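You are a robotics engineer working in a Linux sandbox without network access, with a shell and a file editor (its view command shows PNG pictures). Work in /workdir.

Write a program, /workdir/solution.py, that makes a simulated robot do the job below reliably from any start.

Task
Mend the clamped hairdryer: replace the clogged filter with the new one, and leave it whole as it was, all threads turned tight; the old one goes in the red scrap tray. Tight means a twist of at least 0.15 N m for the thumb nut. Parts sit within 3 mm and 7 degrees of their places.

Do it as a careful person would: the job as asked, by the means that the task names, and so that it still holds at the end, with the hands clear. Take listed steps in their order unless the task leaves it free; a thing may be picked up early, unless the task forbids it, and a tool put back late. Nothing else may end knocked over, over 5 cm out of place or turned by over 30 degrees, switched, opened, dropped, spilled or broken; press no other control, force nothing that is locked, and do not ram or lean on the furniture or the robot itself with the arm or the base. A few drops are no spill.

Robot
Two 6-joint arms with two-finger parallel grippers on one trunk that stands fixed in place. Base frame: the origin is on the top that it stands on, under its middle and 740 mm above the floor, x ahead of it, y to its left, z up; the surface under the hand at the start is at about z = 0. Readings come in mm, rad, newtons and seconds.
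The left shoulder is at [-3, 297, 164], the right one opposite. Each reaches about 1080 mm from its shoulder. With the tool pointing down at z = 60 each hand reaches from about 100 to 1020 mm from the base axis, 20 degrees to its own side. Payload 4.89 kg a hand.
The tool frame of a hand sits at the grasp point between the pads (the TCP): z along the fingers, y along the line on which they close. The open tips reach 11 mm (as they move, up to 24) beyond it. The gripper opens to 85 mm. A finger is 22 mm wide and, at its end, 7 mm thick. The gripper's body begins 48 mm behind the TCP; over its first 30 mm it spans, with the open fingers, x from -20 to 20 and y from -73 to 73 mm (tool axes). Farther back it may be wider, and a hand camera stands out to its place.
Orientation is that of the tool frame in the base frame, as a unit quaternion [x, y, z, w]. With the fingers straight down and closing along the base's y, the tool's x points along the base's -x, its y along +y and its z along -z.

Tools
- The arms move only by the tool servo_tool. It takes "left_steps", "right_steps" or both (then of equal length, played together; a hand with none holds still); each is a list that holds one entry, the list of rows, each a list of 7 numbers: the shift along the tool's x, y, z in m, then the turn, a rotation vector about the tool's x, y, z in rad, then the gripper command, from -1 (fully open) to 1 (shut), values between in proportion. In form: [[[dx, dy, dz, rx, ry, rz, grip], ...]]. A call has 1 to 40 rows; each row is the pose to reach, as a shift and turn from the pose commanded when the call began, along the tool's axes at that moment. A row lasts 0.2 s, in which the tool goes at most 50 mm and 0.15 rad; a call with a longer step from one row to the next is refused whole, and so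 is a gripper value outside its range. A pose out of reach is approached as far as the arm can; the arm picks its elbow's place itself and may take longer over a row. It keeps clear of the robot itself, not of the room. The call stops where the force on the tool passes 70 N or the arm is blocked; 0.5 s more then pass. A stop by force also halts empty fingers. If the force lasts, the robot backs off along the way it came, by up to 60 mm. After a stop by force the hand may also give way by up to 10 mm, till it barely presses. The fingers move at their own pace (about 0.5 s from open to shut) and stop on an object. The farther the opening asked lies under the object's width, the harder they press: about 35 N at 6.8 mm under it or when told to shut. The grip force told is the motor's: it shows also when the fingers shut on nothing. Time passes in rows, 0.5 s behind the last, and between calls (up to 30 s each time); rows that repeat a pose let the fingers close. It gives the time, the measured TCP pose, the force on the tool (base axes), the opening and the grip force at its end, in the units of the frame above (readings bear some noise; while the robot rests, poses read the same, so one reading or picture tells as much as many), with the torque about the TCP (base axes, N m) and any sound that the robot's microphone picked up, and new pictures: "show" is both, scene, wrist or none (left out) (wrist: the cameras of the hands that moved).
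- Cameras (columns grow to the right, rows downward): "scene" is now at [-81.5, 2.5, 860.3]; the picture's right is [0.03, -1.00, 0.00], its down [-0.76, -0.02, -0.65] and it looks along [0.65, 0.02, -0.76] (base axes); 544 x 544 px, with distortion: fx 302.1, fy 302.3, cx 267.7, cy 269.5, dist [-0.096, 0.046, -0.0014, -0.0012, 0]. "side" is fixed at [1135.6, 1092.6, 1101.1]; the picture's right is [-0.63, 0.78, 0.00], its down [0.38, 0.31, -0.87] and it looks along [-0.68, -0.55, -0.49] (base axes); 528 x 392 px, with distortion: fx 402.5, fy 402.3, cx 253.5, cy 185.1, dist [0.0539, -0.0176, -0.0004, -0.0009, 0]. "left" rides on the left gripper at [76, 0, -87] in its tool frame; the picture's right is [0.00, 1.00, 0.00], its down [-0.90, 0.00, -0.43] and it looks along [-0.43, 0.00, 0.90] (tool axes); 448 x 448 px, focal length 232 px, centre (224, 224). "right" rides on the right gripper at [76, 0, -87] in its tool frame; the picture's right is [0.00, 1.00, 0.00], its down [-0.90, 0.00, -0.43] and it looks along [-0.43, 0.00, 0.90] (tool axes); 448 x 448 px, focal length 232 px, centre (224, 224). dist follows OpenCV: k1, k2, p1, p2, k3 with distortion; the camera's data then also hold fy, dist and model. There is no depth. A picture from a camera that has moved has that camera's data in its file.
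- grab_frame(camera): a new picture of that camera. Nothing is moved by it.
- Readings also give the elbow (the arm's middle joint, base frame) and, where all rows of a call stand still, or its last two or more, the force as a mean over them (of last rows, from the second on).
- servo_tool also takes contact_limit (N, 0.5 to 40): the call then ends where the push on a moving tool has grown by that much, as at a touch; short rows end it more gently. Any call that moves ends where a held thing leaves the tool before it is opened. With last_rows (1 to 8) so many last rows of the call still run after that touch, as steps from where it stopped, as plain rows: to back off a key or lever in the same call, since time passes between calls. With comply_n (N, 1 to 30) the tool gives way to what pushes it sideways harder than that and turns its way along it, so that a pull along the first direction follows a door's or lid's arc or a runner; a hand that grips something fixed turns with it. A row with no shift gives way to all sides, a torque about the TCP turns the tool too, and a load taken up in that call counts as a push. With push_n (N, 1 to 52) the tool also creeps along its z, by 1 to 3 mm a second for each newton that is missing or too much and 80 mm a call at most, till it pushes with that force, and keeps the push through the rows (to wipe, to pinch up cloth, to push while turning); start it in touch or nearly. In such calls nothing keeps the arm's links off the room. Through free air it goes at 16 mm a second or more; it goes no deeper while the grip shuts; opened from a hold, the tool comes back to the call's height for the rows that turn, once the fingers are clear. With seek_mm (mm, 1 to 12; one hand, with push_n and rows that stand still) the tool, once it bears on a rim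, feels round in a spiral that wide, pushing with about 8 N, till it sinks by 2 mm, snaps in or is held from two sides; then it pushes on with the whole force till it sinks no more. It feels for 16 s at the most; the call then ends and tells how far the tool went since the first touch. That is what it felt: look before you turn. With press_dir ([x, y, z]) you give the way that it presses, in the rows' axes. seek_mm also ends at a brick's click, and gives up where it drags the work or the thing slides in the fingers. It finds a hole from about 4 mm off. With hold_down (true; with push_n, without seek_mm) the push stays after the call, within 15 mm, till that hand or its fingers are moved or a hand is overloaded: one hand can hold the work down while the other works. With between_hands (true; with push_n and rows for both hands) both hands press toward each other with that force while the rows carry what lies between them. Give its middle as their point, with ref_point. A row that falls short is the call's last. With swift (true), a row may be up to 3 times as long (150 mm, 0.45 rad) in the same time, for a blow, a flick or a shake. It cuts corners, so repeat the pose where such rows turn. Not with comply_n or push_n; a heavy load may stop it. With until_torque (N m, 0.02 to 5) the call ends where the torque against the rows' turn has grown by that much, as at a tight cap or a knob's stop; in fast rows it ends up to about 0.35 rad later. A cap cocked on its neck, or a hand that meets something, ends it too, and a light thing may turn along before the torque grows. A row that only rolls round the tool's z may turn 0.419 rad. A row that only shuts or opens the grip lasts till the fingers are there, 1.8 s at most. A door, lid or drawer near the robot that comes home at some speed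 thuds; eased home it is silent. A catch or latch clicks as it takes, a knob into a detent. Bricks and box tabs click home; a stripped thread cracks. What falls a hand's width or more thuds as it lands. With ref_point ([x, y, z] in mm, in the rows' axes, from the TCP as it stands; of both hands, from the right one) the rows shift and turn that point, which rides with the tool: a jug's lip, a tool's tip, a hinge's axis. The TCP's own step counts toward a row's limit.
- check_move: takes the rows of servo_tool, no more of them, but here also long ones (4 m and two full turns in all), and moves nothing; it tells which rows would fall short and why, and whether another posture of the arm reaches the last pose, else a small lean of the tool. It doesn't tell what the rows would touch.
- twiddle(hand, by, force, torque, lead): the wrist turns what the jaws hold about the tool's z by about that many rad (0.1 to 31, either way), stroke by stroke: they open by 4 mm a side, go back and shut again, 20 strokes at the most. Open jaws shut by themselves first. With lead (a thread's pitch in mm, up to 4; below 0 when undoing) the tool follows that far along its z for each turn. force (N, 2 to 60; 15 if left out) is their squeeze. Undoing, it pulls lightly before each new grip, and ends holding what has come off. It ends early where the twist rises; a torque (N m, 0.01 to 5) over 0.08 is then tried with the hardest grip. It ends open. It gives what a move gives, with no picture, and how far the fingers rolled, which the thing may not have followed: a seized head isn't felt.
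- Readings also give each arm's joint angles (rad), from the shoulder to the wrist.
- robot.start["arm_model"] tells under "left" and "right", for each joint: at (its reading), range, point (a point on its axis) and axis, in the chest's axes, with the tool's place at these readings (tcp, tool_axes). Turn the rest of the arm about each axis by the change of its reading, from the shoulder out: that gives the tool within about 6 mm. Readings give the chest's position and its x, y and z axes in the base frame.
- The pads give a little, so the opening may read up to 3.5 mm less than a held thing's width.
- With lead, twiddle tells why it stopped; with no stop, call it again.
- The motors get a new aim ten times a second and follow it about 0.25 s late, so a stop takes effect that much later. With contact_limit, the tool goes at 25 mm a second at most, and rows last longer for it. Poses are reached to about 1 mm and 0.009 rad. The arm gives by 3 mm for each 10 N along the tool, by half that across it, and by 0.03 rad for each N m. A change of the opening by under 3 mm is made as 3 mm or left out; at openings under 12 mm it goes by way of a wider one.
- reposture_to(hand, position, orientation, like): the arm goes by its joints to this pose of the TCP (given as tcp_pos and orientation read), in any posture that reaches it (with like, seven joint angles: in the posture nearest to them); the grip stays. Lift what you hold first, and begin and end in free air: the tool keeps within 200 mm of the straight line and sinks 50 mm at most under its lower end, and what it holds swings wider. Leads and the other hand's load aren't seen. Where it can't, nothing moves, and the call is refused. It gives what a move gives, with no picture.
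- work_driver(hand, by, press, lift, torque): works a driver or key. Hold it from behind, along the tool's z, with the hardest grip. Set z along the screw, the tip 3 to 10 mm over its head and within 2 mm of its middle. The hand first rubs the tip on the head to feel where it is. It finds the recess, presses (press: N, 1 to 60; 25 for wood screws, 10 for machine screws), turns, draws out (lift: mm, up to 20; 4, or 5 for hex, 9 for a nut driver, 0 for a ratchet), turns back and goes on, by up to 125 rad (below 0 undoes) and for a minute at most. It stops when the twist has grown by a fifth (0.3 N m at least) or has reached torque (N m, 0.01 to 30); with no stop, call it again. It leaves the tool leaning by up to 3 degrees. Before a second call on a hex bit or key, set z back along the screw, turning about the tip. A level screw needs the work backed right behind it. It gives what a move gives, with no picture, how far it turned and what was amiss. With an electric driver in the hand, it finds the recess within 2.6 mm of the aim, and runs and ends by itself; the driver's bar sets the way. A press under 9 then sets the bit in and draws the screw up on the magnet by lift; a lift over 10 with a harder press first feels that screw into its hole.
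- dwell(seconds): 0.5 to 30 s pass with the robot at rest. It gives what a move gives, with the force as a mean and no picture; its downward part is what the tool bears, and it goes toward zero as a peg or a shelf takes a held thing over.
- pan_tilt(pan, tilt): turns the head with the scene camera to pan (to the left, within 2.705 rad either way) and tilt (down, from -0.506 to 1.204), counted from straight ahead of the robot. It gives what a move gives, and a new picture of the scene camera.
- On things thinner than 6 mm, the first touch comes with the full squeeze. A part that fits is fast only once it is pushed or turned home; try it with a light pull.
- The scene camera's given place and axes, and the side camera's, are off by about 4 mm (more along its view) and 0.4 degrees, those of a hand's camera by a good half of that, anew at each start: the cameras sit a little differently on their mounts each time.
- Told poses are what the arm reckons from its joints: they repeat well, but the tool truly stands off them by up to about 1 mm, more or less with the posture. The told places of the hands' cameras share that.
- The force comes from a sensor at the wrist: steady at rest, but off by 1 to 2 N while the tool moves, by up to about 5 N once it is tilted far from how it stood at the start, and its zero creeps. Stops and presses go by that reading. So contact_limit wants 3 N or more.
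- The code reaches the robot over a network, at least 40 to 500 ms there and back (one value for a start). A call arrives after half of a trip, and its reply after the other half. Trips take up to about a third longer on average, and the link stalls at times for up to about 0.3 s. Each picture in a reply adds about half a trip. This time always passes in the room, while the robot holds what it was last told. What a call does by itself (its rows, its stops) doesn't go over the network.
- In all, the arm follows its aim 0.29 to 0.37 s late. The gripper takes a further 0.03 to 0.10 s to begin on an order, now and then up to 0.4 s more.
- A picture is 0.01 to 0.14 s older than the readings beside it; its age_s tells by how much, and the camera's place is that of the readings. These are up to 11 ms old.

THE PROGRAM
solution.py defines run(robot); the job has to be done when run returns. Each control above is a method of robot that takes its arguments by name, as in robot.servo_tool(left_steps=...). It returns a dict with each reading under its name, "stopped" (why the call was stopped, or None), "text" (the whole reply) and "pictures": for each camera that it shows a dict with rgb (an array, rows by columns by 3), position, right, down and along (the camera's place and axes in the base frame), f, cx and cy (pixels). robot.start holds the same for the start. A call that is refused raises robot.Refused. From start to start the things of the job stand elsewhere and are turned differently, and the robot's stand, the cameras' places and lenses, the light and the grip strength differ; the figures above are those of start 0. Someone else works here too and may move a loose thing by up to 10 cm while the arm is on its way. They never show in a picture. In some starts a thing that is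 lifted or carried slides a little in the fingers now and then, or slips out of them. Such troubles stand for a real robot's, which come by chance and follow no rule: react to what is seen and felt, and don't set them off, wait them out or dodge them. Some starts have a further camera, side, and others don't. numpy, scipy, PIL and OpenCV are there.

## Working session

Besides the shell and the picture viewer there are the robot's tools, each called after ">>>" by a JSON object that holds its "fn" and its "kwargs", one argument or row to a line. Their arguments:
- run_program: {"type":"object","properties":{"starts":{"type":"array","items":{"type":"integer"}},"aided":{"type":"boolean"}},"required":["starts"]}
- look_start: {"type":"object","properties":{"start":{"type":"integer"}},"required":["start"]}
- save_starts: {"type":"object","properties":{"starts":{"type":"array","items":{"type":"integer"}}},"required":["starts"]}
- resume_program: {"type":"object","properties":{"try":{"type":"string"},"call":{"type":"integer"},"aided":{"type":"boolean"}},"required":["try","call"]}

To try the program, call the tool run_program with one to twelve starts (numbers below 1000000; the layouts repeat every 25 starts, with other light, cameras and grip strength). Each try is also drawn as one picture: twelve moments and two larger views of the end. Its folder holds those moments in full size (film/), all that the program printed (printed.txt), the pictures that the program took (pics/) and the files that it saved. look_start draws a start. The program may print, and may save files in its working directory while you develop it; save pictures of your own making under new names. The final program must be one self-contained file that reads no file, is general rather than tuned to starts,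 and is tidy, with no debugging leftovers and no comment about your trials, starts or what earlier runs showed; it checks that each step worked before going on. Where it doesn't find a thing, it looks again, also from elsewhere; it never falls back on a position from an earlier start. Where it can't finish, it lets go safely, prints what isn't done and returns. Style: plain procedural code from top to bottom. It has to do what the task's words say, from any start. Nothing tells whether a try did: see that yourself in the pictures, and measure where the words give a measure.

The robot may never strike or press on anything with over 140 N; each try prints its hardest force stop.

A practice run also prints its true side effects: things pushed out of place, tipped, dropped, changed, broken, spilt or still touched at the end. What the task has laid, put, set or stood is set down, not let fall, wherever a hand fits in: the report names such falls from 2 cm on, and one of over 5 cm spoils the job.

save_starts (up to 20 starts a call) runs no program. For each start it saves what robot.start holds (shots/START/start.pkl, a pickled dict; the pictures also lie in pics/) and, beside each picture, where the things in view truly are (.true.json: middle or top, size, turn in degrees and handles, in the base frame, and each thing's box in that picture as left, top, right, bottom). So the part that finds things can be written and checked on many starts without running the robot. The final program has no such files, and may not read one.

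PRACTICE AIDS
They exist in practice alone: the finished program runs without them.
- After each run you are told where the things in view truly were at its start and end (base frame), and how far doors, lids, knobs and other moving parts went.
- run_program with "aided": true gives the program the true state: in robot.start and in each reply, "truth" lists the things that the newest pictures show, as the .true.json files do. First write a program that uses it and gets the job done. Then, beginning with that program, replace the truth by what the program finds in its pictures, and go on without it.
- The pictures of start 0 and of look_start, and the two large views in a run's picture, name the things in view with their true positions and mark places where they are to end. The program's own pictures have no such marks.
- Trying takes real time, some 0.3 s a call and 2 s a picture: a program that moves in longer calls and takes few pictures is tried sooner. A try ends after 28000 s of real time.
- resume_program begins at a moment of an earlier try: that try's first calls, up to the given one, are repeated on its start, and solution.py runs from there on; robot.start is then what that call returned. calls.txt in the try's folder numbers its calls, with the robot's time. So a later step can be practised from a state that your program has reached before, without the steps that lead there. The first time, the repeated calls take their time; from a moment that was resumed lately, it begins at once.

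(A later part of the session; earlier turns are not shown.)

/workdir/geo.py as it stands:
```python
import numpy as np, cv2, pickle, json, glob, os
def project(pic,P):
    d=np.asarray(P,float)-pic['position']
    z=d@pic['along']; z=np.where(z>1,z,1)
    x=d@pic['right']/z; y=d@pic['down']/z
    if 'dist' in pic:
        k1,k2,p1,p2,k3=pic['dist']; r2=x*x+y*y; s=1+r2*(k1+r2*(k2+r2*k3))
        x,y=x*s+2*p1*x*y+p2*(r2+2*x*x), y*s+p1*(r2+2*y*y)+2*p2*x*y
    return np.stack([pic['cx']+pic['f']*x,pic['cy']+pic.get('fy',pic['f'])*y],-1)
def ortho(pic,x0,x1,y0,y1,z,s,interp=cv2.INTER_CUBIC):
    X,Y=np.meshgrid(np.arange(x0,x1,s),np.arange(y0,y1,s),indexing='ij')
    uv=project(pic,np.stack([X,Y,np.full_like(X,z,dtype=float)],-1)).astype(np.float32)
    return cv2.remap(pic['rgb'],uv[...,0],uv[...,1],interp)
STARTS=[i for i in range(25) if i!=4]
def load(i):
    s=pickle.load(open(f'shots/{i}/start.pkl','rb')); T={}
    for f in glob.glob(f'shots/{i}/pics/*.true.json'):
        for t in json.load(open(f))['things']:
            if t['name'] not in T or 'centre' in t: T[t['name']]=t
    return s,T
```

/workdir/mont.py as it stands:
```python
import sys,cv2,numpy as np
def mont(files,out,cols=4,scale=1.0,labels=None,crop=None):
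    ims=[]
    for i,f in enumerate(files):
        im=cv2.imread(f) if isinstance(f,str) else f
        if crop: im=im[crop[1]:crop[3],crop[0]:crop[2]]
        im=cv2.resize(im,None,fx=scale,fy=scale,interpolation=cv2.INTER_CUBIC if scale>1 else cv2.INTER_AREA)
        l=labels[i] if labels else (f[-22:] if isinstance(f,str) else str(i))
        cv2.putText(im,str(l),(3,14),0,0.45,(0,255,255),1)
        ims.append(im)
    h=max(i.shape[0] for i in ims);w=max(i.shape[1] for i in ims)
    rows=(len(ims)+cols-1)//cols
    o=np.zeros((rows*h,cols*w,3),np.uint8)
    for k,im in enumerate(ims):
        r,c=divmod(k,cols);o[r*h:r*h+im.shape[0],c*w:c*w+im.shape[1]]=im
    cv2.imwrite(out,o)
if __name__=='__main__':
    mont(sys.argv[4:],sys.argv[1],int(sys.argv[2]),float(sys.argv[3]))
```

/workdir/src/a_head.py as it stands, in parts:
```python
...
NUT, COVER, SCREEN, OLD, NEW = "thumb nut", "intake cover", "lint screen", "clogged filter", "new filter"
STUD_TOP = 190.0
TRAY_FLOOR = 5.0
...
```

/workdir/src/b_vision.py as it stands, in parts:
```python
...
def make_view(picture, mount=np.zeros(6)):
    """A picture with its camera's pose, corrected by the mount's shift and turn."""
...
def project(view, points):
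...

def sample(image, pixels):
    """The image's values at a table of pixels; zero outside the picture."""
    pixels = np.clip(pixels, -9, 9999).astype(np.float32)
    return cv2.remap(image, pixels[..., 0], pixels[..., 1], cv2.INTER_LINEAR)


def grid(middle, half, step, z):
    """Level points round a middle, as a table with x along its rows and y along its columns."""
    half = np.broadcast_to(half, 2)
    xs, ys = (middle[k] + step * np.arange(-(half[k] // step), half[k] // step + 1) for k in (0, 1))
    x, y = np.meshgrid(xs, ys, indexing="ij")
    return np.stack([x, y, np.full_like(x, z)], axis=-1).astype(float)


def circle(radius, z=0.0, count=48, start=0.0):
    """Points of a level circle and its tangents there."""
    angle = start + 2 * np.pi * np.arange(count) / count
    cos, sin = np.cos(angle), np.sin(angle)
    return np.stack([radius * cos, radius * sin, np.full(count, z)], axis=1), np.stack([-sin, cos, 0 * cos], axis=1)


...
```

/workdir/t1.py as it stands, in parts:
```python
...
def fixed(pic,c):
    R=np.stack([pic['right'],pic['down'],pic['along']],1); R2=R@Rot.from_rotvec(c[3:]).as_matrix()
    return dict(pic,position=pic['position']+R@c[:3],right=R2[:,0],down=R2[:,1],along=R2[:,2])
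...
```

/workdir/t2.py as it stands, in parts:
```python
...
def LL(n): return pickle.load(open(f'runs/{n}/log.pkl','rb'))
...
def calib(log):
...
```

```bash
cd /workdir && sed -n '45,200p' runs/010_start1/solution.py; python -c "
from geo import *
from mont import mont
ims=[]
for i in STARTS[:12]:
    s,T=load(i); p=s['pictures']['scene']
    o=ortho(p,100,860,-760,760,0,3.0)[::-1,::-1,::-1].copy(); ims.append(o)
mont(ims,'v/a.png',3,1,labels=STARTS[:12])
"
```

```text
    t=S.r['text']; print('   >>',t[t.index('head pan'):].split('\n')[1:], S.r['stopped'])
def tr(r,*names):
    for n in names: print('   TRUTH',truth(r,n))
def tr(r,*names):
    for n in names:
        t=truth(r,n)
        print('   TRUTH',n,t and (t['centre'],t['yaw'],t['tilt'],t['foot_top_z']))
def brief(h,tag=''):
    r=S.r; p,R=pose(h)
    print(tag,'t=%.0f'%r['time'],p,np.degrees((R*down().inv()).as_rotvec()).round(1),'F',r[h+'_wrist_force'],'T',r[h+'_torque'],'w',r[h+'_width'],'gf',r[h+'_grip_force'],(r['stopped'] or '')[:40])
def yaw_now(h):
    q=S.r[h+'_joint angles']; y=(q[0]-q[6])*(1 if h=='right' else -1)
    R=pose(h)[1]; m=(R*down().inv()).as_rotvec()[2]
    return y+(m-y+np.pi)%(2*np.pi)-np.pi
def unwind(h,yaw=0):
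    while abs(yaw_now(h)-yaw)>2:
        move(h,None,down(yaw_now(h)+np.clip(yaw-yaw_now(h),-1.9,1.9)))
def settle(h,p,R,n=3):
    for i in range(n):
        if np.linalg.norm(pose(h)[0][:2]-p[:2])<0.3: break
        move(h,p,R)
def where(h,name,tag):
    r=snap(h,tag); t=truth(r,name)
    return t
def inhand(h,name,tag):
    r=snap(h,tag+'_'+name.split()[0]); t=truth(r,name); p,R=pose(h)
    if t is None: print(tag,name,'NOT SEEN w',S.r[h+'_width']); raise RuntimeError('lost')
    d=np.array(t['centre'])-p
    print(' ',tag,name[:6],'t=%.0f'%S.r['time'],d.round(1),'tilt',t['tilt'],'yaw',t['yaw'],'w',S.r[h+'_width'],S.r[h+'_grip_force'],(S.r['stopped'] or '')[20:70])
    if np.linalg.norm(d)>45:
        snap('scene','lost'); print(t); raise RuntimeError('lost')
    return d
def run(robot):
    init(robot)
    try: job(robot)
    except RuntimeError as e: print('ABORT',e)
    dump()
def job(robot):
    h='right'; D=down(0)
    A=np.array(truth(robot.start,'thumb nut')['centre'][:2])
    fil=np.array(truth(robot.start,'new filter')['centre'][:2])
    t=truth(robot.start,'red scrap tray'); red=np.array(t.get('centre',t.get('top'))[:2])
    wf=[36,40,44][int(A[0])%3]; print('foam',wf)
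    move('left',[*red,370],D)
    move(h,[*A,360],D); move(h,[*A,300],D); snap(h,'high')
    for yaw,z in ((0,240),(1.57,240),(-1.57,240),(0,212)):
        move(h,[*A,z],down(yaw)); t=where(h,'thumb nut','cal')
    A=np.array(t['centre'][:2])
    move(h,[*A,208],D,gcmd(42)); settle(h,np.r_[A,208],D)
    for i in range(6):
        S.r=robot.twiddle(hand=h,by=-31,force=20,lead=-1.0,torque=0.6 if i==0 else 0.07); brief(h,'tw')
        if S.r['right_width']<30: break
    S.g[h]=gcmd(22)
    spots={'thumb nut':fil+[80,-185],'intake cover':fil+[0,-195],'lint screen':fil+[-80,-195],'clogged filter':red}
    P={'thumb nut':(22,42,208,182),'intake cover':(54,76,183,152),'lint screen':(46,66,189.5,167),'clogged filter':(wf,66,176,152),'new filter':(wf,62,176,152)}
    for name in ('thumb nut','intake cover','lint screen','clogged filter'):
        wg,wo,zg,zb=P[name]
        if name=='clogged filter':
            move(h,[*fil,300],D); h='left'
        if name!='thumb nut':
            move(h,[*A,260],D,gcmd(wo)); move(h,[*A,zg+35],D); where(h,name,'seat_'+name.split()[0])
            move(h,[*A,zg],D,step=10); grip(h,wg,2); inhand(h,name,'grip')
        p,R=pose(h)
        move(h,[*A,250],R,step=8); inhand(h,name,'lift')
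        unwind(h)
        xy=spots[name]
        move(h,[*xy,250],D); move(h,[*xy,zg-zb+22],D); inhand(h,name,'carried')
        move(h,[*xy,zg-zb-5],D,step=1.5,contact_limit=3)
        grip(h,wo,1); move(h,[*xy,zg-zb+45],D); t=where(h,name,'parked_'+name.split()[0]); print('  parked',t and (np.array(t['centre'][:2])-xy,t['tilt']))
        move(h,[*xy,260],D)
    move(h,[*red,350],D); h='right'; spots['new filter']=fil
    move(h,[*A,260],D); move(h,[*A,205],D); snap(h,'bare'); move(h,[*A,260],D)
    for name in ('new filter','lint screen','intake cover','thumb nut'):
        wg,wo,zg,zb=P[name]; xy=spots[name]; z0=5 if name=='new filter' else 0
        move(h,[*xy,260],D,gcmd(wo)); move(h,[*xy,160],D); t=where(h,name,'far_'+name.split()[0]); xy1=np.array(t['centre'][:2])
        R=D
        if z0:
            t=truth(S.log[-1],'spares tray'); R=down(np.radians(t['yaw']%180-180 if t['yaw']%180>90 else t['yaw']%180))
        move(h,[*xy1,z0+zg-zb+35],R); t=where(h,name,'near_'+name.split()[0]); xy2=np.array(t['centre'][:2]); print('  moved',name,xy1-xy,xy2-xy1)
        move(h,[*xy2,z0+zg-zb+20],R); move(h,[*xy2,z0+zg-zb],R,step=3,contact_limit=5); grip(h,wg,2); inhand(h,name,'grip')
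        move(h,[*xy2,100],R); inhand(h,name,'lift')
        move(h,[*xy2,250],R); move(h,[*A,250],D); move(h,[*A,zg-zb+198],D,step=10); d=inhand(h,name,'over')
        p=np.r_[A-d[:2]*(abs(d[:2])>1.2),zg-zb+198]; settle(h,p,D)
        move(h,[*p[:2],zg-4],D,step=1.5,contact_limit=3); inhand(h,name,'touch')
        if pose(h)[0][2]>zg+6:
            S.r=robot.servo_tool(right_steps=[[[0,0,0,0,0,0,S.g[h]]]*5],push_n=3 if z0 else 6,seek_mm=5); inhand(h,name,'seek')
        if name!='thumb nut':
            grip(h,wo,1); move(h,[*A,zg+35],D); r=snap(h,'fitted_'+name.split()[0]); tr(r,name); move(h,[*A,260],D)
    for i in range(6):
        S.r=robot.twiddle(hand=h,by=31,force=20,lead=1.0,torque=0.3); brief(h,'tw')
        if S.r['stopped']: break
    S.g[h]=gcmd(42); move(h,[*A,240],pose(h)[1]); r=snap(h,'end'); tr(r,'thumb nut')
```

View /workdir/v/a.png

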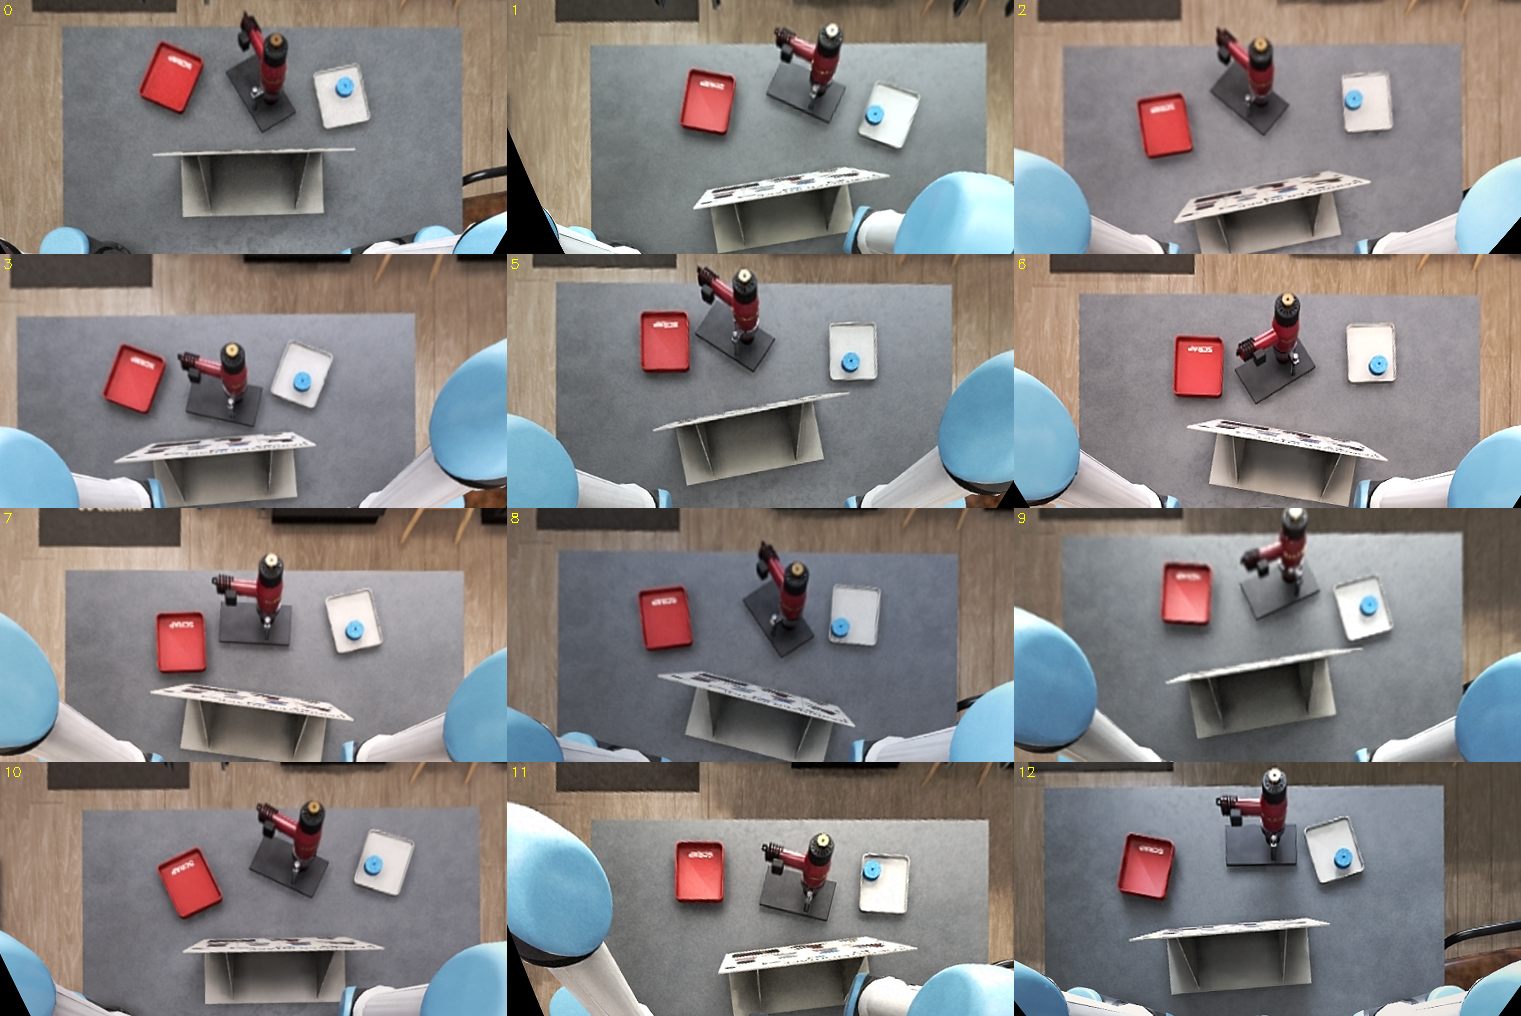

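```bash
cd /workdir && cd runs/010_start1 && python ../../mont.py ../../v/a.png 5 0.68 s_00_high.png s_01_cal.png s_05_lift_thumb.png s_07_parked_thumb.png s_08_seat_intake.png s_10_lift_intake.png s_15_lift_lint.png s_20_lift_clogged.png s_23_bare.png s_24_far_new.png s_25_near_new.png s_28_over_new.png s_32_far_lint.png s_47_far_thumb.png s_53_end.png
```

```text
(no output)
```

View /workdir/v/a.png

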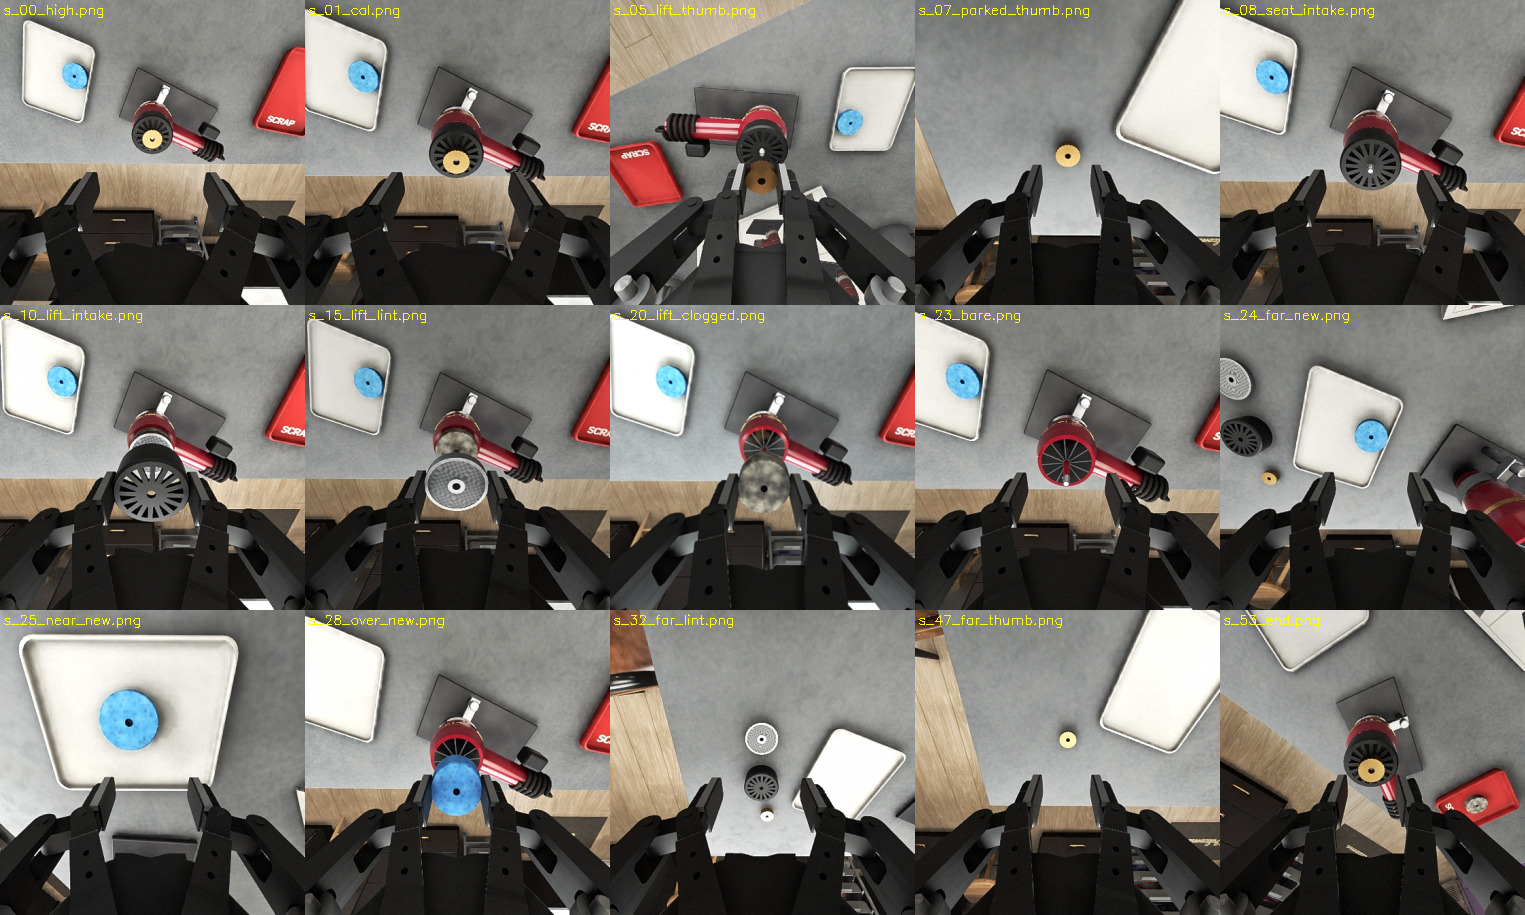

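```bash
cd /workdir && python -c "
from geo import *
s,T=load(1)
m=s['arm_model']; print(m.keys()); r=m['right']
print(type(r)); print(str(r)[:900]); print(s['chest position'])
for i in STARTS:
    s,T=load(i); print(i,round(s['left_joint angles'][0],2),round(s['right_joint angles'][0],2),end=' | ')
"; echo; for n in 1 2 3 5 6 7; do echo == $n; grep -E "lift|carried|over" runs/010_start$n/printed.txt | awk '{printf "%s %s ", $1,$2; for(i=3;i<=NF;i++) if($i=="yaw") break; else if ($i !~ /^t=/) printf "%s ", $i; printf "| "}' | cut -c1-700; echo; done
```

```text
dict_keys(['left', 'right'])
<class 'dict'>
{'at': [-0.31852, -0.2913, 0.0, 1.75842, 1.46939, 1.57237, -0.31817], 'range': [[-2.96706, 2.96706], [-1.65806, 1.95477], [0.0, 0.0], [0.03491, 2.86234], [-1.15192, 4.76475], [-2.96706, 2.96706], [-3.05433, 3.05433]], 'point': [[60.0, -420.0, 0.0], [103.2, -288.9, 0.0], [103.2, -288.9, 0.0], [-53.7, -375.1, 407.1], [316.6, -497.2, 447.6], [356.4, -376.6, 447.6], [451.5, -408.1, 347.9]], 'axis': [[0.0, 0.0, 1.0], [0.3131, 0.9497, 0.0], [0.0, 0.0, 0.0], [0.3131, 0.9497, 0.0], [-0.3131, -0.9497, 0.0], [-0.9497, 0.3131, -0.0021], [0.0015, -0.0022, -1.0]], 'slides': [False, False, False, False, False, False, False], 'tcp': [451.7, -408.5, 205.8], 'tool_axes': [[-1.0, 0.0003, -0.0015], [0.0003, 1.0, -0.0022], [0.0015, -0.0022, -1.0]]}
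[0.1, -0.2, 163.9]
0 0.47 0.24 | 1 0.39 -0.32 | 2 0.13 0.11 | 3 -0.08 0.3 | 5 0.06 0.14 | 6 0.18 -0.02 | 7 0.2 0.04 | 8 0.26 0.01 | 9 0.29 0.13 | 10 0.43 -0.09 | 11 0.45 -0.21 | 12 0.29 0.27 | 13 0.37 -0.1 | 14 0.3 -0.09 | 15 0.26 -0.09 | 16 0.06 0.01 | 17 0.48 -0.28 | 18 -0.07 0.35 | 19 -0.05 0.01 | 20 0.16 0.23 | 21 0.01 0.28 | 22 0.34 0.06 | 23 0.08 0.28 | 24 0.13 0.21 | 
== 1
lift thumb [ -0.2 0.5 -18.3] tilt 1 | carried thumb [ -0.3 0.2 -18.1] tilt 1 | lift intake [ 0.2 0.1 -16.5] tilt 0 | carried intake [ -0.8 0.8 -16. ] tilt 0 | lift lint s [ 0.6 0.8 -17. ] tilt 0 | carried lint s [ 0.2 1.3 -17.2] tilt 1 | lift clogge [ 0.2 -0.3 -23.4] tilt 0 | carried clogge [ -0.1 -0.6 -24.3] tilt 0 | lift new fi [ -0.5 0. -17.5] tilt 0 | over new fi [ -1.7 0.6 -17.4] tilt 1 | lift lint s [ -1.3 0.2 -18.5] tilt 0 | over lint s [ -1.7 0.2 -18.7] tilt 0 | moved intake cover [1. 0.] [0. 0.] | lift intake [ -1.1 1. -16.4] tilt 1 | over intake [ -0.8 0.4 -16.1] tilt 1 | TRUTH intake cover ([581.0, -180.0, 167.0], 65.0, 0, [152.0, 182.0]) | lift thumb [ -0.7 0.8 -18.9] tilt 0 | ov

== 2
lift thumb [ 0.8 0. -19.7] tilt 1 | carried thumb [ 0.4 0.1 -19.6] tilt 1 | lift intake [ -0.8 -0.1 -16. ] tilt 0 | carried intake [ -1.1 0.3 -16.5] tilt 0 | lift lint s [ 0.1 0.1 -17. ] tilt 0 | carried lint s [ 0. -0.2 -17.5] tilt 0 | lift clogge [ -0.4 -0.2 -17.4] tilt 0 | carried clogge [ 0. 0.2 -17.3] tilt 0 | lift new fi [ 0.1 1. -17.8] tilt 0 | over new fi [ -0.4 0.4 -18.1] tilt 0 | lift lint s [ 0.4 -0.3 -16.8] tilt 1 | over lint s [ 0.5 -0.5 -16.8] tilt 0 | moved intake cover [0. 0.] [0. 0.] | lift intake [ -0.7 0. -16.5] tilt 0 | over intake [ -0.2 -0.2 -16.3] tilt 0 | TRUTH intake cover ([551.0, 12.0, 167.0], 50.0, 0, [152.0, 182.0]) | lift thumb [ 0.3 0.1 -18. ] tilt 0 | over thu

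== 3
lift thumb [ -1.2 -0.1 -19.4] tilt 0 | carried thumb [ -0.4 0.5 -19.6] tilt 1 | lift intake [ 0.5 0.4 -16.3] tilt 0 | carried intake [ 0.4 0.7 -16.3] tilt 0 | lift lint s [ -0.2 0.2 -17.2] tilt 0 | carried lint s [ 1. 0.5 -18. ] tilt 1 | lift clogge [ 0.5 0.1 -17.3] tilt 0 | carried clogge [ 0.4 -0.4 -17.8] tilt 0 | lift new fi [ -0.1 0.2 -17.8] tilt 1 | over new fi [ -1.1 0.6 -17.7] tilt 0 | lift lint s [ 0.8 0.9 -17.2] tilt 0 | over lint s [ 0.5 0.5 -17.5] tilt 0 | moved intake cover [1. 0.] [0. 0.] | lift intake [ -0.3 0.9 -16.1] tilt 0 | over intake [ -0.7 0.1 -16.7] tilt 0 | TRUTH intake cover ([425.0, 47.0, 167.0], 78.0, 0, [152.0, 182.0]) | lift thumb [ -0.4 0.7 -17.7] tilt 1 | over t

== 5
lift thumb [ -0.4 -1. -20.7] tilt 2 | carried thumb [-115.8 484.2 -34.8] tilt 90 | 

== 6
lift thumb [ -0.3 -0.5 -20. ] tilt 0 | carried thumb [ 0.4 -0.1 -19.3] tilt 1 | lift intake [ -0.1 0.1 -16.2] tilt 0 | carried intake [ -0.5 -0.3 -17. ] tilt 0 | lift lint s [ 0.3 -0.2 -18. ] tilt 0 | carried lint s [ 0.5 -0.3 -18.4] tilt 0 | lift clogge [ 0.8 -0.6 -23.8] tilt 0 | carried clogge [ 1.4 0.2 -23.5] tilt 0 | lift new fi [ 0. 0.3 -18.2] tilt 1 | over new fi [ -23.7 -279.3 -210.4] tilt 0 | 

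== 7
lift thumb [ 0.2 -0.5 -18.7] tilt 1 | carried thumb [ 0. 0.3 -19.1] tilt 1 | lift intake [ -1.1 -0.6 -16.1] tilt 0 | carried intake [ -1.2 -0.2 -16.2] tilt 0 | lift lint s [ -0.6 -0.4 -16.9] tilt 0 | carried lint s [ -0.1 -0.6 -17.6] tilt 0 | lift clogge [ 0.1 -0.7 -90.3] tilt 0 | 
```

```bash
cd /workdir && cat > src/c_survey.py <<'EOF'


# ---------------------------------------------------------------- the table as a whole

def tones(rgb, grey):
    """Lightness, redness and warmth of colours, as logarithms against the table's grey."""
    red, green, blue = np.moveaxis(np.log(rgb + 8) - np.log(grey + 8), -1, 0)
    return (red + green + blue) / 3, red - green, red - blue


def clearance(mask, step):
    """How far each cell of a mask lies inside it."""
    return step * cv2.distanceTransform(np.pad(mask, 1).astype(np.uint8), cv2.DIST_L2, 5)[1:-1, 1:-1]


def peak(values, places):
    return places[np.unravel_index(np.argmax(values), values.shape)]


def bare_table(rgb, grey):
    """The cells of a plan view that show the empty table top."""
    lightness, _, warmth = tones(cv2.GaussianBlur(rgb, (0, 0), 1.2), grey)
    slope = sum(cv2.Sobel(tone, -1, k, 1 - k, scale=1 / 8) ** 2 for tone in (lightness, warmth) for k in (0, 1))
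    smooth = (slope < 0.03 ** 2) & (abs(lightness) < 0.6) & (abs(warmth) < 0.17)
    _, labels, sizes, _ = cv2.connectedComponentsWithStats(smooth.astype(np.uint8), connectivity=4)
    table = np.isin(labels, 1 + np.flatnonzero(sizes[1:, cv2.CC_STAT_AREA] > 6000))
    return cv2.morphologyEx(table.astype(np.uint8), cv2.MORPH_CLOSE, np.ones((3, 3))) > 0


def spot_nut(view, grey, places):
    """The place where a light nut stands in a dark cover over a red body, and how clearly."""
    def ring(radius, drop):
        points = places.reshape(-1, 1, 3) + circle(radius, -drop, 12)[0]
        return tones(sample(view.rgb, project(view, points)), grey)

    nut, cover = np.sort(ring(8, 0)[0], axis=1)[:, 2], np.sort(ring(24, 14)[0], axis=1)[:, -3]
    body = np.sort(ring(25, 75)[1], axis=1)[:, -3]
    score = (nut - cover) * (cover < -0.2) * (body > 0.4)
    return peak(score, places.reshape(-1, 3)), score.max()


def read_layout(view):
    """The dryer, the trays and the free table as the head camera shows them; None if any is missing."""
    step = 3.0
    places = grid((480, 0), (400, 800), step, 0.0)
    rgb = sample(view.rgb, project(view, places))
    grey = np.median(sample(view.rgb, project(view, grid((530, 0), (130, 480), 10, 0.0))), axis=(0, 1))
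    lightness, redness, warmth = tones(rgb, grey)
    red = cv2.morphologyEx((redness > 0.6).astype(np.uint8), cv2.MORPH_CLOSE, np.ones((7, 7)))
    depth = clearance(red, step) * (abs(places[..., 1]) < 600)
    nut, clear = spot_nut(view, grey, grid((540, 0), (260, 400), step, NUT_TOP))
    if depth.max() < 52 or clear < 0.4:
        return None
    table = bare_table(rgb, grey)
    blue = clearance(warmth < -0.45, step)
    blue *= (blue < 40) & (cv2.blur(table.astype(np.float32), (91, 91)) > 0.3) & (places[..., 0] > nut[0] - 200)
    if blue.max() < 12:
        return None
    return SimpleNamespace(axis=nut[:2], scrap=places[depth > depth.max() - 6].mean(axis=0)[:2],
                           spare=peak(blue, places)[:2], places=places, room=clearance(table, step), table=table)
EOF
sed -i 's/^STUD_TOP = 190.0/STUD_TOP = 190.0\nNUT_TOP = 196.0/' src/a_head.py
cat > t5.py <<'EOF'
exec(open('src/a_head.py').read()+open('src/b_vision.py').read()+open('src/c_survey.py').read())
from geo import load,STARTS
from mont import mont
import time
np.set_printoptions(precision=0,suppress=True,linewidth=200)
ims=[]
for i in STARTS:
    s,T=load(i); v=make_view(s['pictures']['scene']); t0=time.time(); L=read_layout(v)
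    if L is None: print(i,'NONE'); continue
    g=lambda n: np.array(T[n].get('centre',T[n].get('top'))[:2])
    print(i,L.axis-g('thumb nut'),L.scrap-g('red scrap tray'),L.spare-g('new filter'),end=' ; ')
    o=sample(v.rgb,project(v,L.places)).astype(np.uint8); o[...,1]=np.where(L.room>55,200,np.where(L.table,o[...,1],o[...,1]//2))
    ims.append(o[::-1,::-1,::-1].copy())
mont(ims,'v/a.png',4,0.72,labels=STARTS)
EOF
python t5.py
```

```text
Traceback (most recent call last):
  File "/workdir/t5.py", line 8, in <module>
    s,T=load(i); v=make_view(s['pictures']['scene']); t0=time.time(); L=read_layout(v)
                                                                        ~~~~~~~~~~~^^^
  File "<string>", line 169, in read_layout
  File "<string>", line 154, in spot_nut
  File "<string>", line 152, in ring
  File "<string>", line 71, in sample
cv2.error: OpenCV(4.12.0) /io/opencv/modules/imgproc/src/imgwarp.cpp:1713: error: (-215:Assertion failed) dst.cols < SHRT_MAX && dst.rows < SHRT_MAX && src.cols < SHRT_MAX && src.rows < SHRT_MAX in function 'remap'
```

View /workdir/v/a.png

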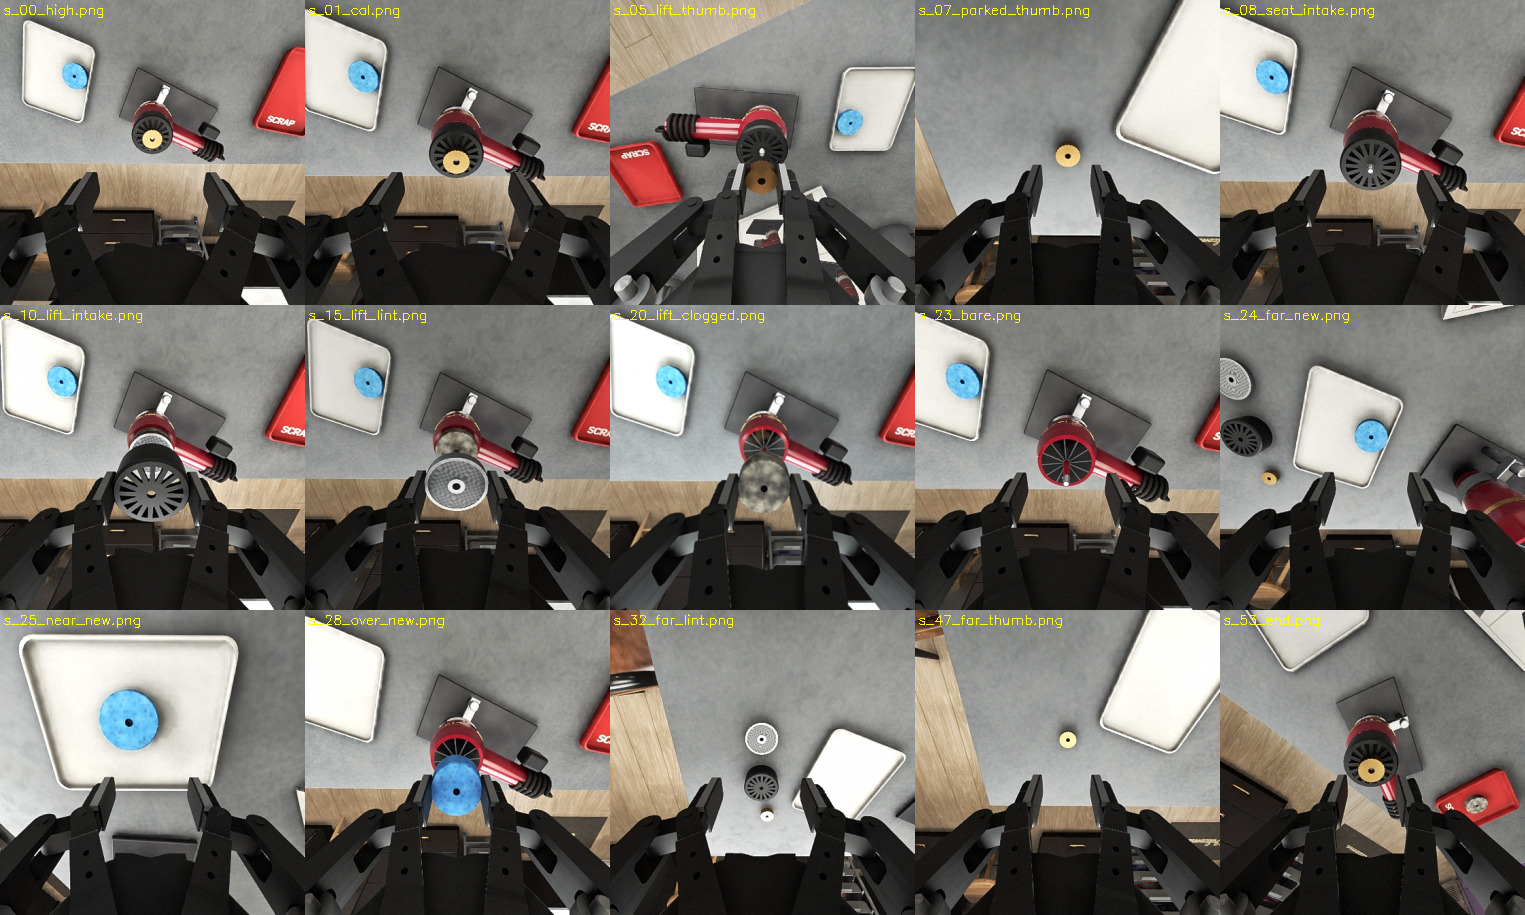

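```bash
cd /workdir && python - <<'EOF'
s=open('src/b_vision.py').read()
old=s[s.index('def sample('):s.index('def grid(')]
new='''def sample(image, pixels):
    """The image's colours at these pixels; zero outside the picture."""
    flat = np.clip(pixels, -9, 9999).astype(np.float32).reshape(-1, 2)
    table = np.pad(flat, ((0, -len(flat) % 256), (0, 0))).reshape(-1, 256, 2)
    colours = cv2.remap(image, table, None, cv2.INTER_LINEAR)
    return colours.reshape(-1, 3)[:len(flat)].reshape(pixels.shape[:-1] + (3,))


'''
open('src/b_vision.py','w').write(s.replace(old,new))
EOF
python t5.py
```

```text
0 [-3. 10.] [12. 14.] [6. 7.] ; 1 [2. 8.] [-13.   9.] [8. 4.] ; 2 [-2.  2.] [-19.   4.] [7. 2.] ; 3 [-4.  1.] [6. 8.] [-242.  748.] ; 5 [-7.  9.] [-16.  10.] [-130. -324.] ; 6 [8. 4.] [20.  5.] [19. -7.] ; 7 [-2.  4.] [4. 8.] [0. 2.] ; 8 [-5. -3.] [-12.   0.] [ 3. -6.] ; 9 NONE
10 [-8. 10.] [1. 9.] [1. 4.] ; 11 NONE
12 NONE
13 NONE
14 NONE
15 NONE
16 [2. 4.] [14. 15.] [14.  5.] ; 17 [16. -5.] [ 1. -4.] [ 22. -13.] ; 18 [-4.  0.] [ 4. 11.] [14. -3.] ; 19 [-3. -2.] [-14.   6.] [-148.  717.] ; 20 NONE
21 [ 0. 10.] [ 9. 13.] [-157.  849.] ; 22 NONE
23 [-1. -4.] [8. 6.] [11. -7.] ; 24 [1. 6.] [13. 14.] [-193. -325.] ; 
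```

```bash
cd /workdir && cat > t6.py <<'EOF'
exec(open('src/a_head.py').read()+open('src/b_vision.py').read()+open('src/c_survey.py').read())
from geo import load,STARTS
from mont import mont
np.set_printoptions(precision=2,suppress=True,linewidth=200)
ims=[]
for i in STARTS:
    s,T=load(i); view=make_view(s['pictures']['scene'])
    step=3.0
    places = grid((480, 0), (400, 800), step, 0.0)
    rgb = sample(view.rgb, project(view, places))
    grey = np.median(sample(view.rgb, project(view, grid((530, 0), (130, 480), 10, 0.0))), axis=(0, 1))
    lightness, redness, warmth = tones(rgb, grey)
    red = cv2.morphologyEx((redness > 0.6).astype(np.uint8), cv2.MORPH_CLOSE, np.ones((7, 7)))
    depth = clearance(red, step) * (abs(places[..., 1]) < 600)
    nut, clear = spot_nut(view, grey, grid((540, 0), (260, 400), step, NUT_TOP))
    table = bare_table(rgb, grey); room=clearance(table,step)
    print(i,int(depth.max()),'%.2f'%clear,(nut[:2]-T['thumb nut']['centre'][:2]).astype(int),end='; ')
    o=rgb.astype(np.uint8); o[...,1]=np.where(room>55,200,np.where(table,o[...,1],o[...,1]//2))
    ims.append(o[::-1,::-1,::-1].copy())
mont(ims,'v/a.png',4,0.68,labels=STARTS)
EOF
python t6.py
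```

```text
0 74 0.56 [-3 10]; 1 68 0.63 [2 8]; 2 67 0.41 [-2  2]; 3 74 0.80 [-4  1]; 5 66 0.58 [-7  9]; 6 72 0.71 [8 4]; 7 72 0.63 [-2  4]; 8 68 0.76 [-5 -3]; 9 30 -0.00 [-359 -330]; 10 70 0.69 [-8 10]; 11 55 0.06 [2 7]; 12 75 0.06 [12 20]; 13 30 0.54 [-15  10]; 14 65 0.19 [-14  37]; 15 69 0.34 [15 -1]; 16 71 0.60 [2 4]; 17 68 0.57 [16 -5]; 18 75 0.56 [-4  0]; 19 68 0.50 [-3 -2]; 20 47 -0.00 [-270 -418]; 21 71 0.68 [ 0 10]; 22 49 0.26 [-19  42]; 23 75 0.79 [-1 -4]; 24 74 0.75 [1 6]; 
```

View /workdir/v/a.png

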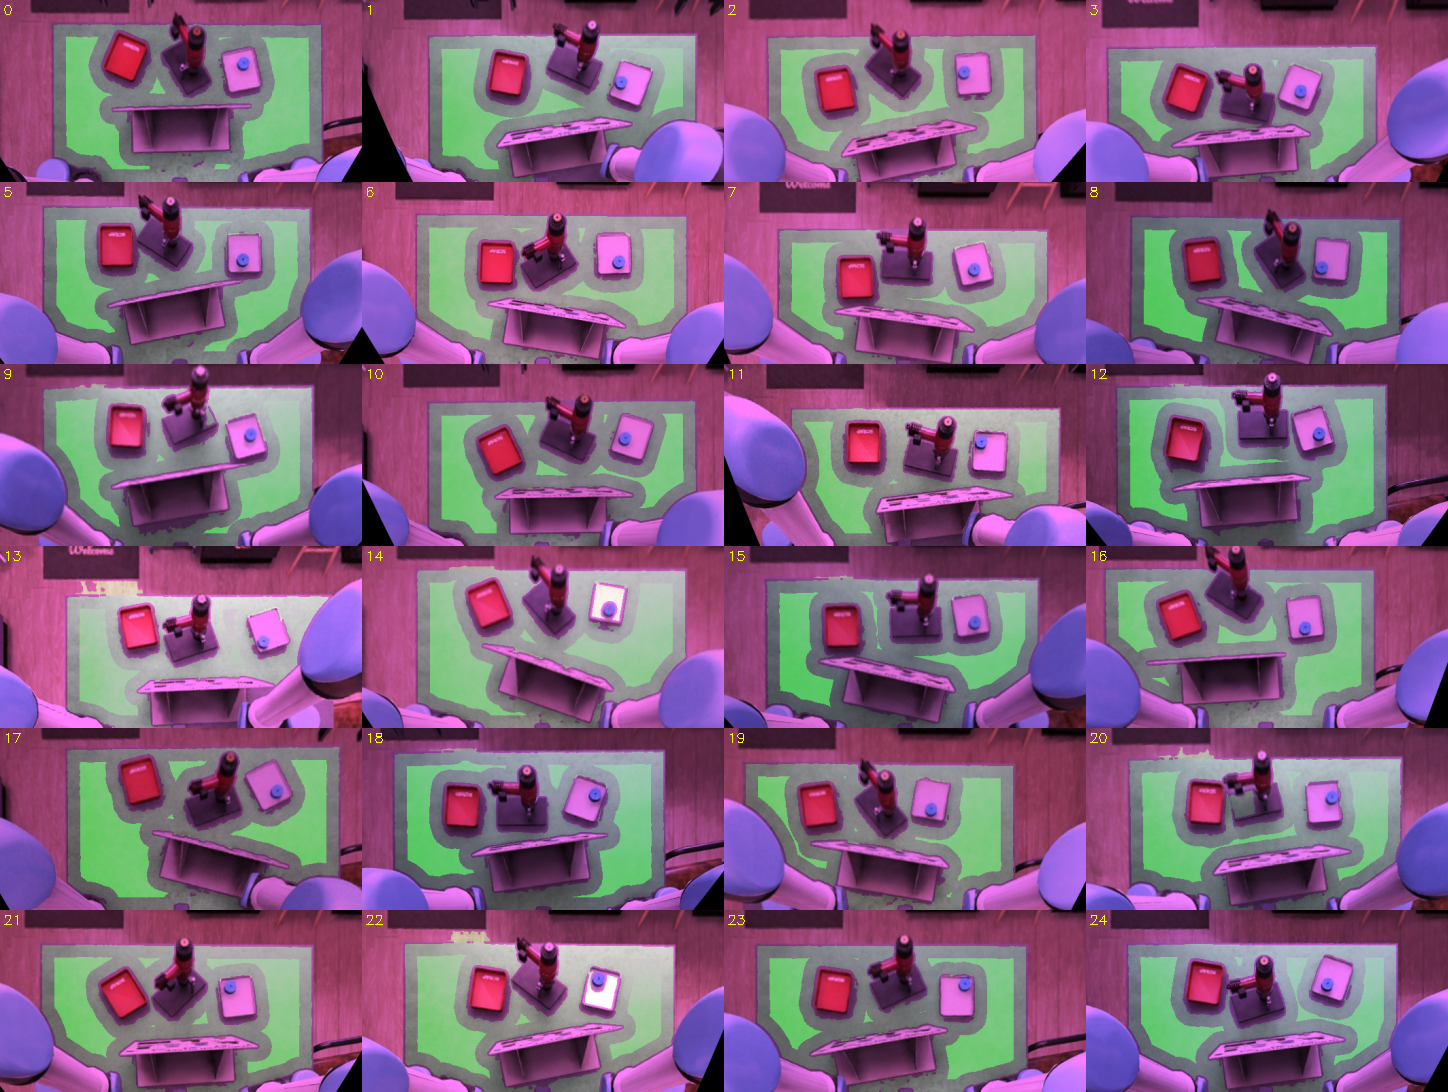

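```bash
cd /workdir && cat > src/c_survey.py <<'EOF'


# ---------------------------------------------------------------- the table as a whole

def tones(rgb, grey):
    """Lightness, redness and warmth of colours, as logarithms against the table's grey."""
    red, green, blue = np.moveaxis(np.log(rgb + 8) - np.log(grey + 8), -1, 0)
    return (red + green + blue) / 3, red - 2 * green + blue, red - blue


def clearance(mask):
    """How far each cell of a plan's mask lies inside it."""
    return CELL * cv2.distanceTransform(np.pad(mask, 1).astype(np.uint8), cv2.DIST_L2, 5)[1:-1, 1:-1]


def blobs(mask):
    """The connected patches of a mask, largest first."""
    count, labels, sizes, _ = cv2.connectedComponentsWithStats(mask.astype(np.uint8), connectivity=4)
    return [labels == k for k in 1 + np.argsort(-sizes[1:, cv2.CC_STAT_AREA])[:min(count - 1, 12)]]


def hull(mask):
    corners = cv2.convexHull(cv2.findNonZero(mask.astype(np.uint8)))
    return cv2.fillConvexPoly(np.zeros(mask.shape, np.uint8), corners, 1) > 0


def bare_table(rgb, grey):
    """The cells of a plan that show the empty table top."""
    lightness, _, warmth = tones(cv2.GaussianBlur(rgb, (0, 0), 1.2), grey)
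    slope = sum(cv2.Sobel(tone, -1, k, 1 - k, scale=1 / 8) ** 2 for tone in (lightness, warmth) for k in (0, 1))
    smooth = (slope < 0.025 ** 2) & (abs(lightness) < 0.6) & (abs(warmth) < 0.17)
    patches = [patch for patch in blobs(clearance(smooth) > 12) if patch.sum() * CELL ** 2 > 40000]
    return smooth & (clearance(~np.any([np.zeros_like(smooth)] + patches, axis=0)) < 16)


def read_layout(view):
    """The table and the rough places of the things on it from the head camera; None if any is missing."""
    places = grid((480, 0), (400, 800), CELL, 0.0)
    rgb = sample(view.rgb, project(view, places))
    grey = np.median(sample(view.rgb, project(view, grid((530, 0), (130, 480), 10, 0.0))), axis=(0, 1))
    _, redness, warmth = tones(rgb, grey)
    table = bare_table(rgb, grey)
    if table.sum() * CELL ** 2 < 150000:
        return None
    top = hull(table)

    depth = clearance(cv2.morphologyEx((top & (redness > 0.3)).astype(np.uint8), cv2.MORPH_CLOSE, np.ones((7, 7))))
    if depth.max() < 52:
        return None
    scrap = places[depth > depth.max() - 6].mean(axis=0)[:2]

    off_tray = clearance(depth < 48) > 70
    body = places[(redness > 0.25) & off_tray & (clearance(~top) < 100)]
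    body = body[np.linalg.norm(body[:, :2] - np.median(body[:, :2], axis=0), axis=1) < 150] if len(body) else body
    if len(body) * CELL ** 2 < 1500:
        return None
    axis = (body.mean(axis=0) + (view.eye - body.mean(axis=0)) * HANDLE_HEIGHT / view.eye[2])[:2]

    spares = [places[patch].mean(axis=0)[:2] for patch in blobs(warmth < -0.35)
              if 1200 < patch.sum() * CELL ** 2 < 5000 and clearance(top)[patch].min() > 20]
    if not spares:
        return None
    spare = min(spares, key=lambda place: np.linalg.norm(place - axis))
    return SimpleNamespace(places=places, table=table, top=top, axis=axis, scrap=scrap, spare=spare)
EOF
sed -i 's/^NUT_TOP = 196.0/NUT_TOP = 196.0\nHANDLE_HEIGHT = 115.0\nCELL = 3.0/' src/a_head.py
cat > t5.py <<'EOF'
exec(open('src/a_head.py').read()+open('src/b_vision.py').read()+open('src/c_survey.py').read())
from geo import load,STARTS
from mont import mont
import time
np.set_printoptions(precision=0,suppress=True,linewidth=200)
ims=[]
for i in STARTS:
    s,T=load(i); v=make_view(s['pictures']['scene']); t0=time.time(); L=read_layout(v)
    if L is None: print(i,'NONE'); continue
    g=lambda n: np.array(T[n].get('centre',T[n].get('top'))[:2])
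    print(i,(L.axis-g('thumb nut')).astype(int),(L.scrap-g('red scrap tray')).astype(int),(L.spare-g('new filter')).astype(int),end=' ; ')
    o=sample(v.rgb,project(v,L.places)).astype(np.uint8); o[...,1]=np.where(clearance(L.table)>55,200,np.where(L.table,o[...,1],o[...,1]//2))
    ims.append(o[::-1,::-1,::-1].copy())
mont(ims,'v/a.png',4,0.6,labels=STARTS)
print(time.time()-t0)
EOF
python t5.py
```

```text
0 [15 28] [13 14] [10  5] ; 1 [ 0 36] [8 5] [9 2] ; 2 [11 33] [4 8] [8 1] ; 3 [-1 41] [6 8] [9 0] ; 5 [ 1 33] [7 9] [2 4] ; 6 [-21  31] [19  5] [16 -3] ; 7 [-14  33] [5 8] [3 0] ; 8 [18 19] [11  2] [ 5 -5] ; 9 [-21  29] [7 8] [11 -1] ; 10 [ 1 43] [1 9] [4 3] ; 11 [ 1 32] [17  3] [16 -2] ; 12 [-6 39] [15 15] [16  4] ; 13 [-32  39] [-3 10] [-4  9] ; 14 [10 26] [9 7] [7 0] ; 15 [-7 31] [12 10] [12 -5] ; 16 [-8 17] [15 15] [11  5] ; 17 [-9 32] [25  2] [ 26 -15] ; 18 [-13  36] [ 4 10] [10  0] ; 19 [12 22] [9 9] [5 0] ; 20 [-2 27] [23  6] [27 -8] ; 21 [-34  29] [ 9 13] [7 2] ; 22 [ 6 30] [15  9] [10  0] ; 23 [-24  29] [9 6] [11 -6] ; 24 [-17  38] [13 14] [11  6] ; 0.08063125610351562
```

```bash
cd /workdir && cat > t7.py <<'EOF'
from t2 import *
log=LL('010_start1'); C,A=calib(log)
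yaw=np.radians(65); u=np.array([np.cos(yaw),np.sin(yaw),0]); w=np.array([-u[1],u[0],0]); O=np.r_[A[:2],0]
ims=[]
def seg(im,p,a,b,col):
    P=O+np.linspace(a,b,10)@np.stack([u,w,[0,0,1]]); uv=(project(p,P)+0.5)*2.2
    cv2.polylines(im,[uv.astype(np.int32)],False,col,1)
def box(im,p,lo,hi,col):
    import itertools
    cs=list(itertools.product(*zip(lo,hi)))
    for a in cs:
        for b in cs:
            if sum(x!=y for x,y in zip(a,b))==1 and a<b: seg(im,p,np.array(a,float),np.array(b,float),col)
for k in (0,2,3):
    p=fixed(log[k]['pic'],C); im=cv2.resize((255*(p['rgb'][...,::-1]/255.)**0.7).astype(np.uint8),None,fx=2.2,fy=2.2,interpolation=cv2.INTER_CUBIC)
    box(im,p,(-70,-48,0),(140,72,10),(0,255,0))
    box(im,p,(-10,42,10),(10,62,110),(255,255,0))
    box(im,p,(35,-18,95),(155,18,135),(0,255,255))
    box(im,p,(100,20,95),(130,50,125),(255,0,255))
    x0={0:270,2:230,3:230}[k]
    ims.append(im[60:660,x0:x0+520])
mont(ims,'v/a.png',3,1)
EOF
python t7.py
```

```text
[ 0.1   4.34 -4.28] [0.05 0.03 0.01] [ 0.4  -0.37 -0.47] 0.32
```

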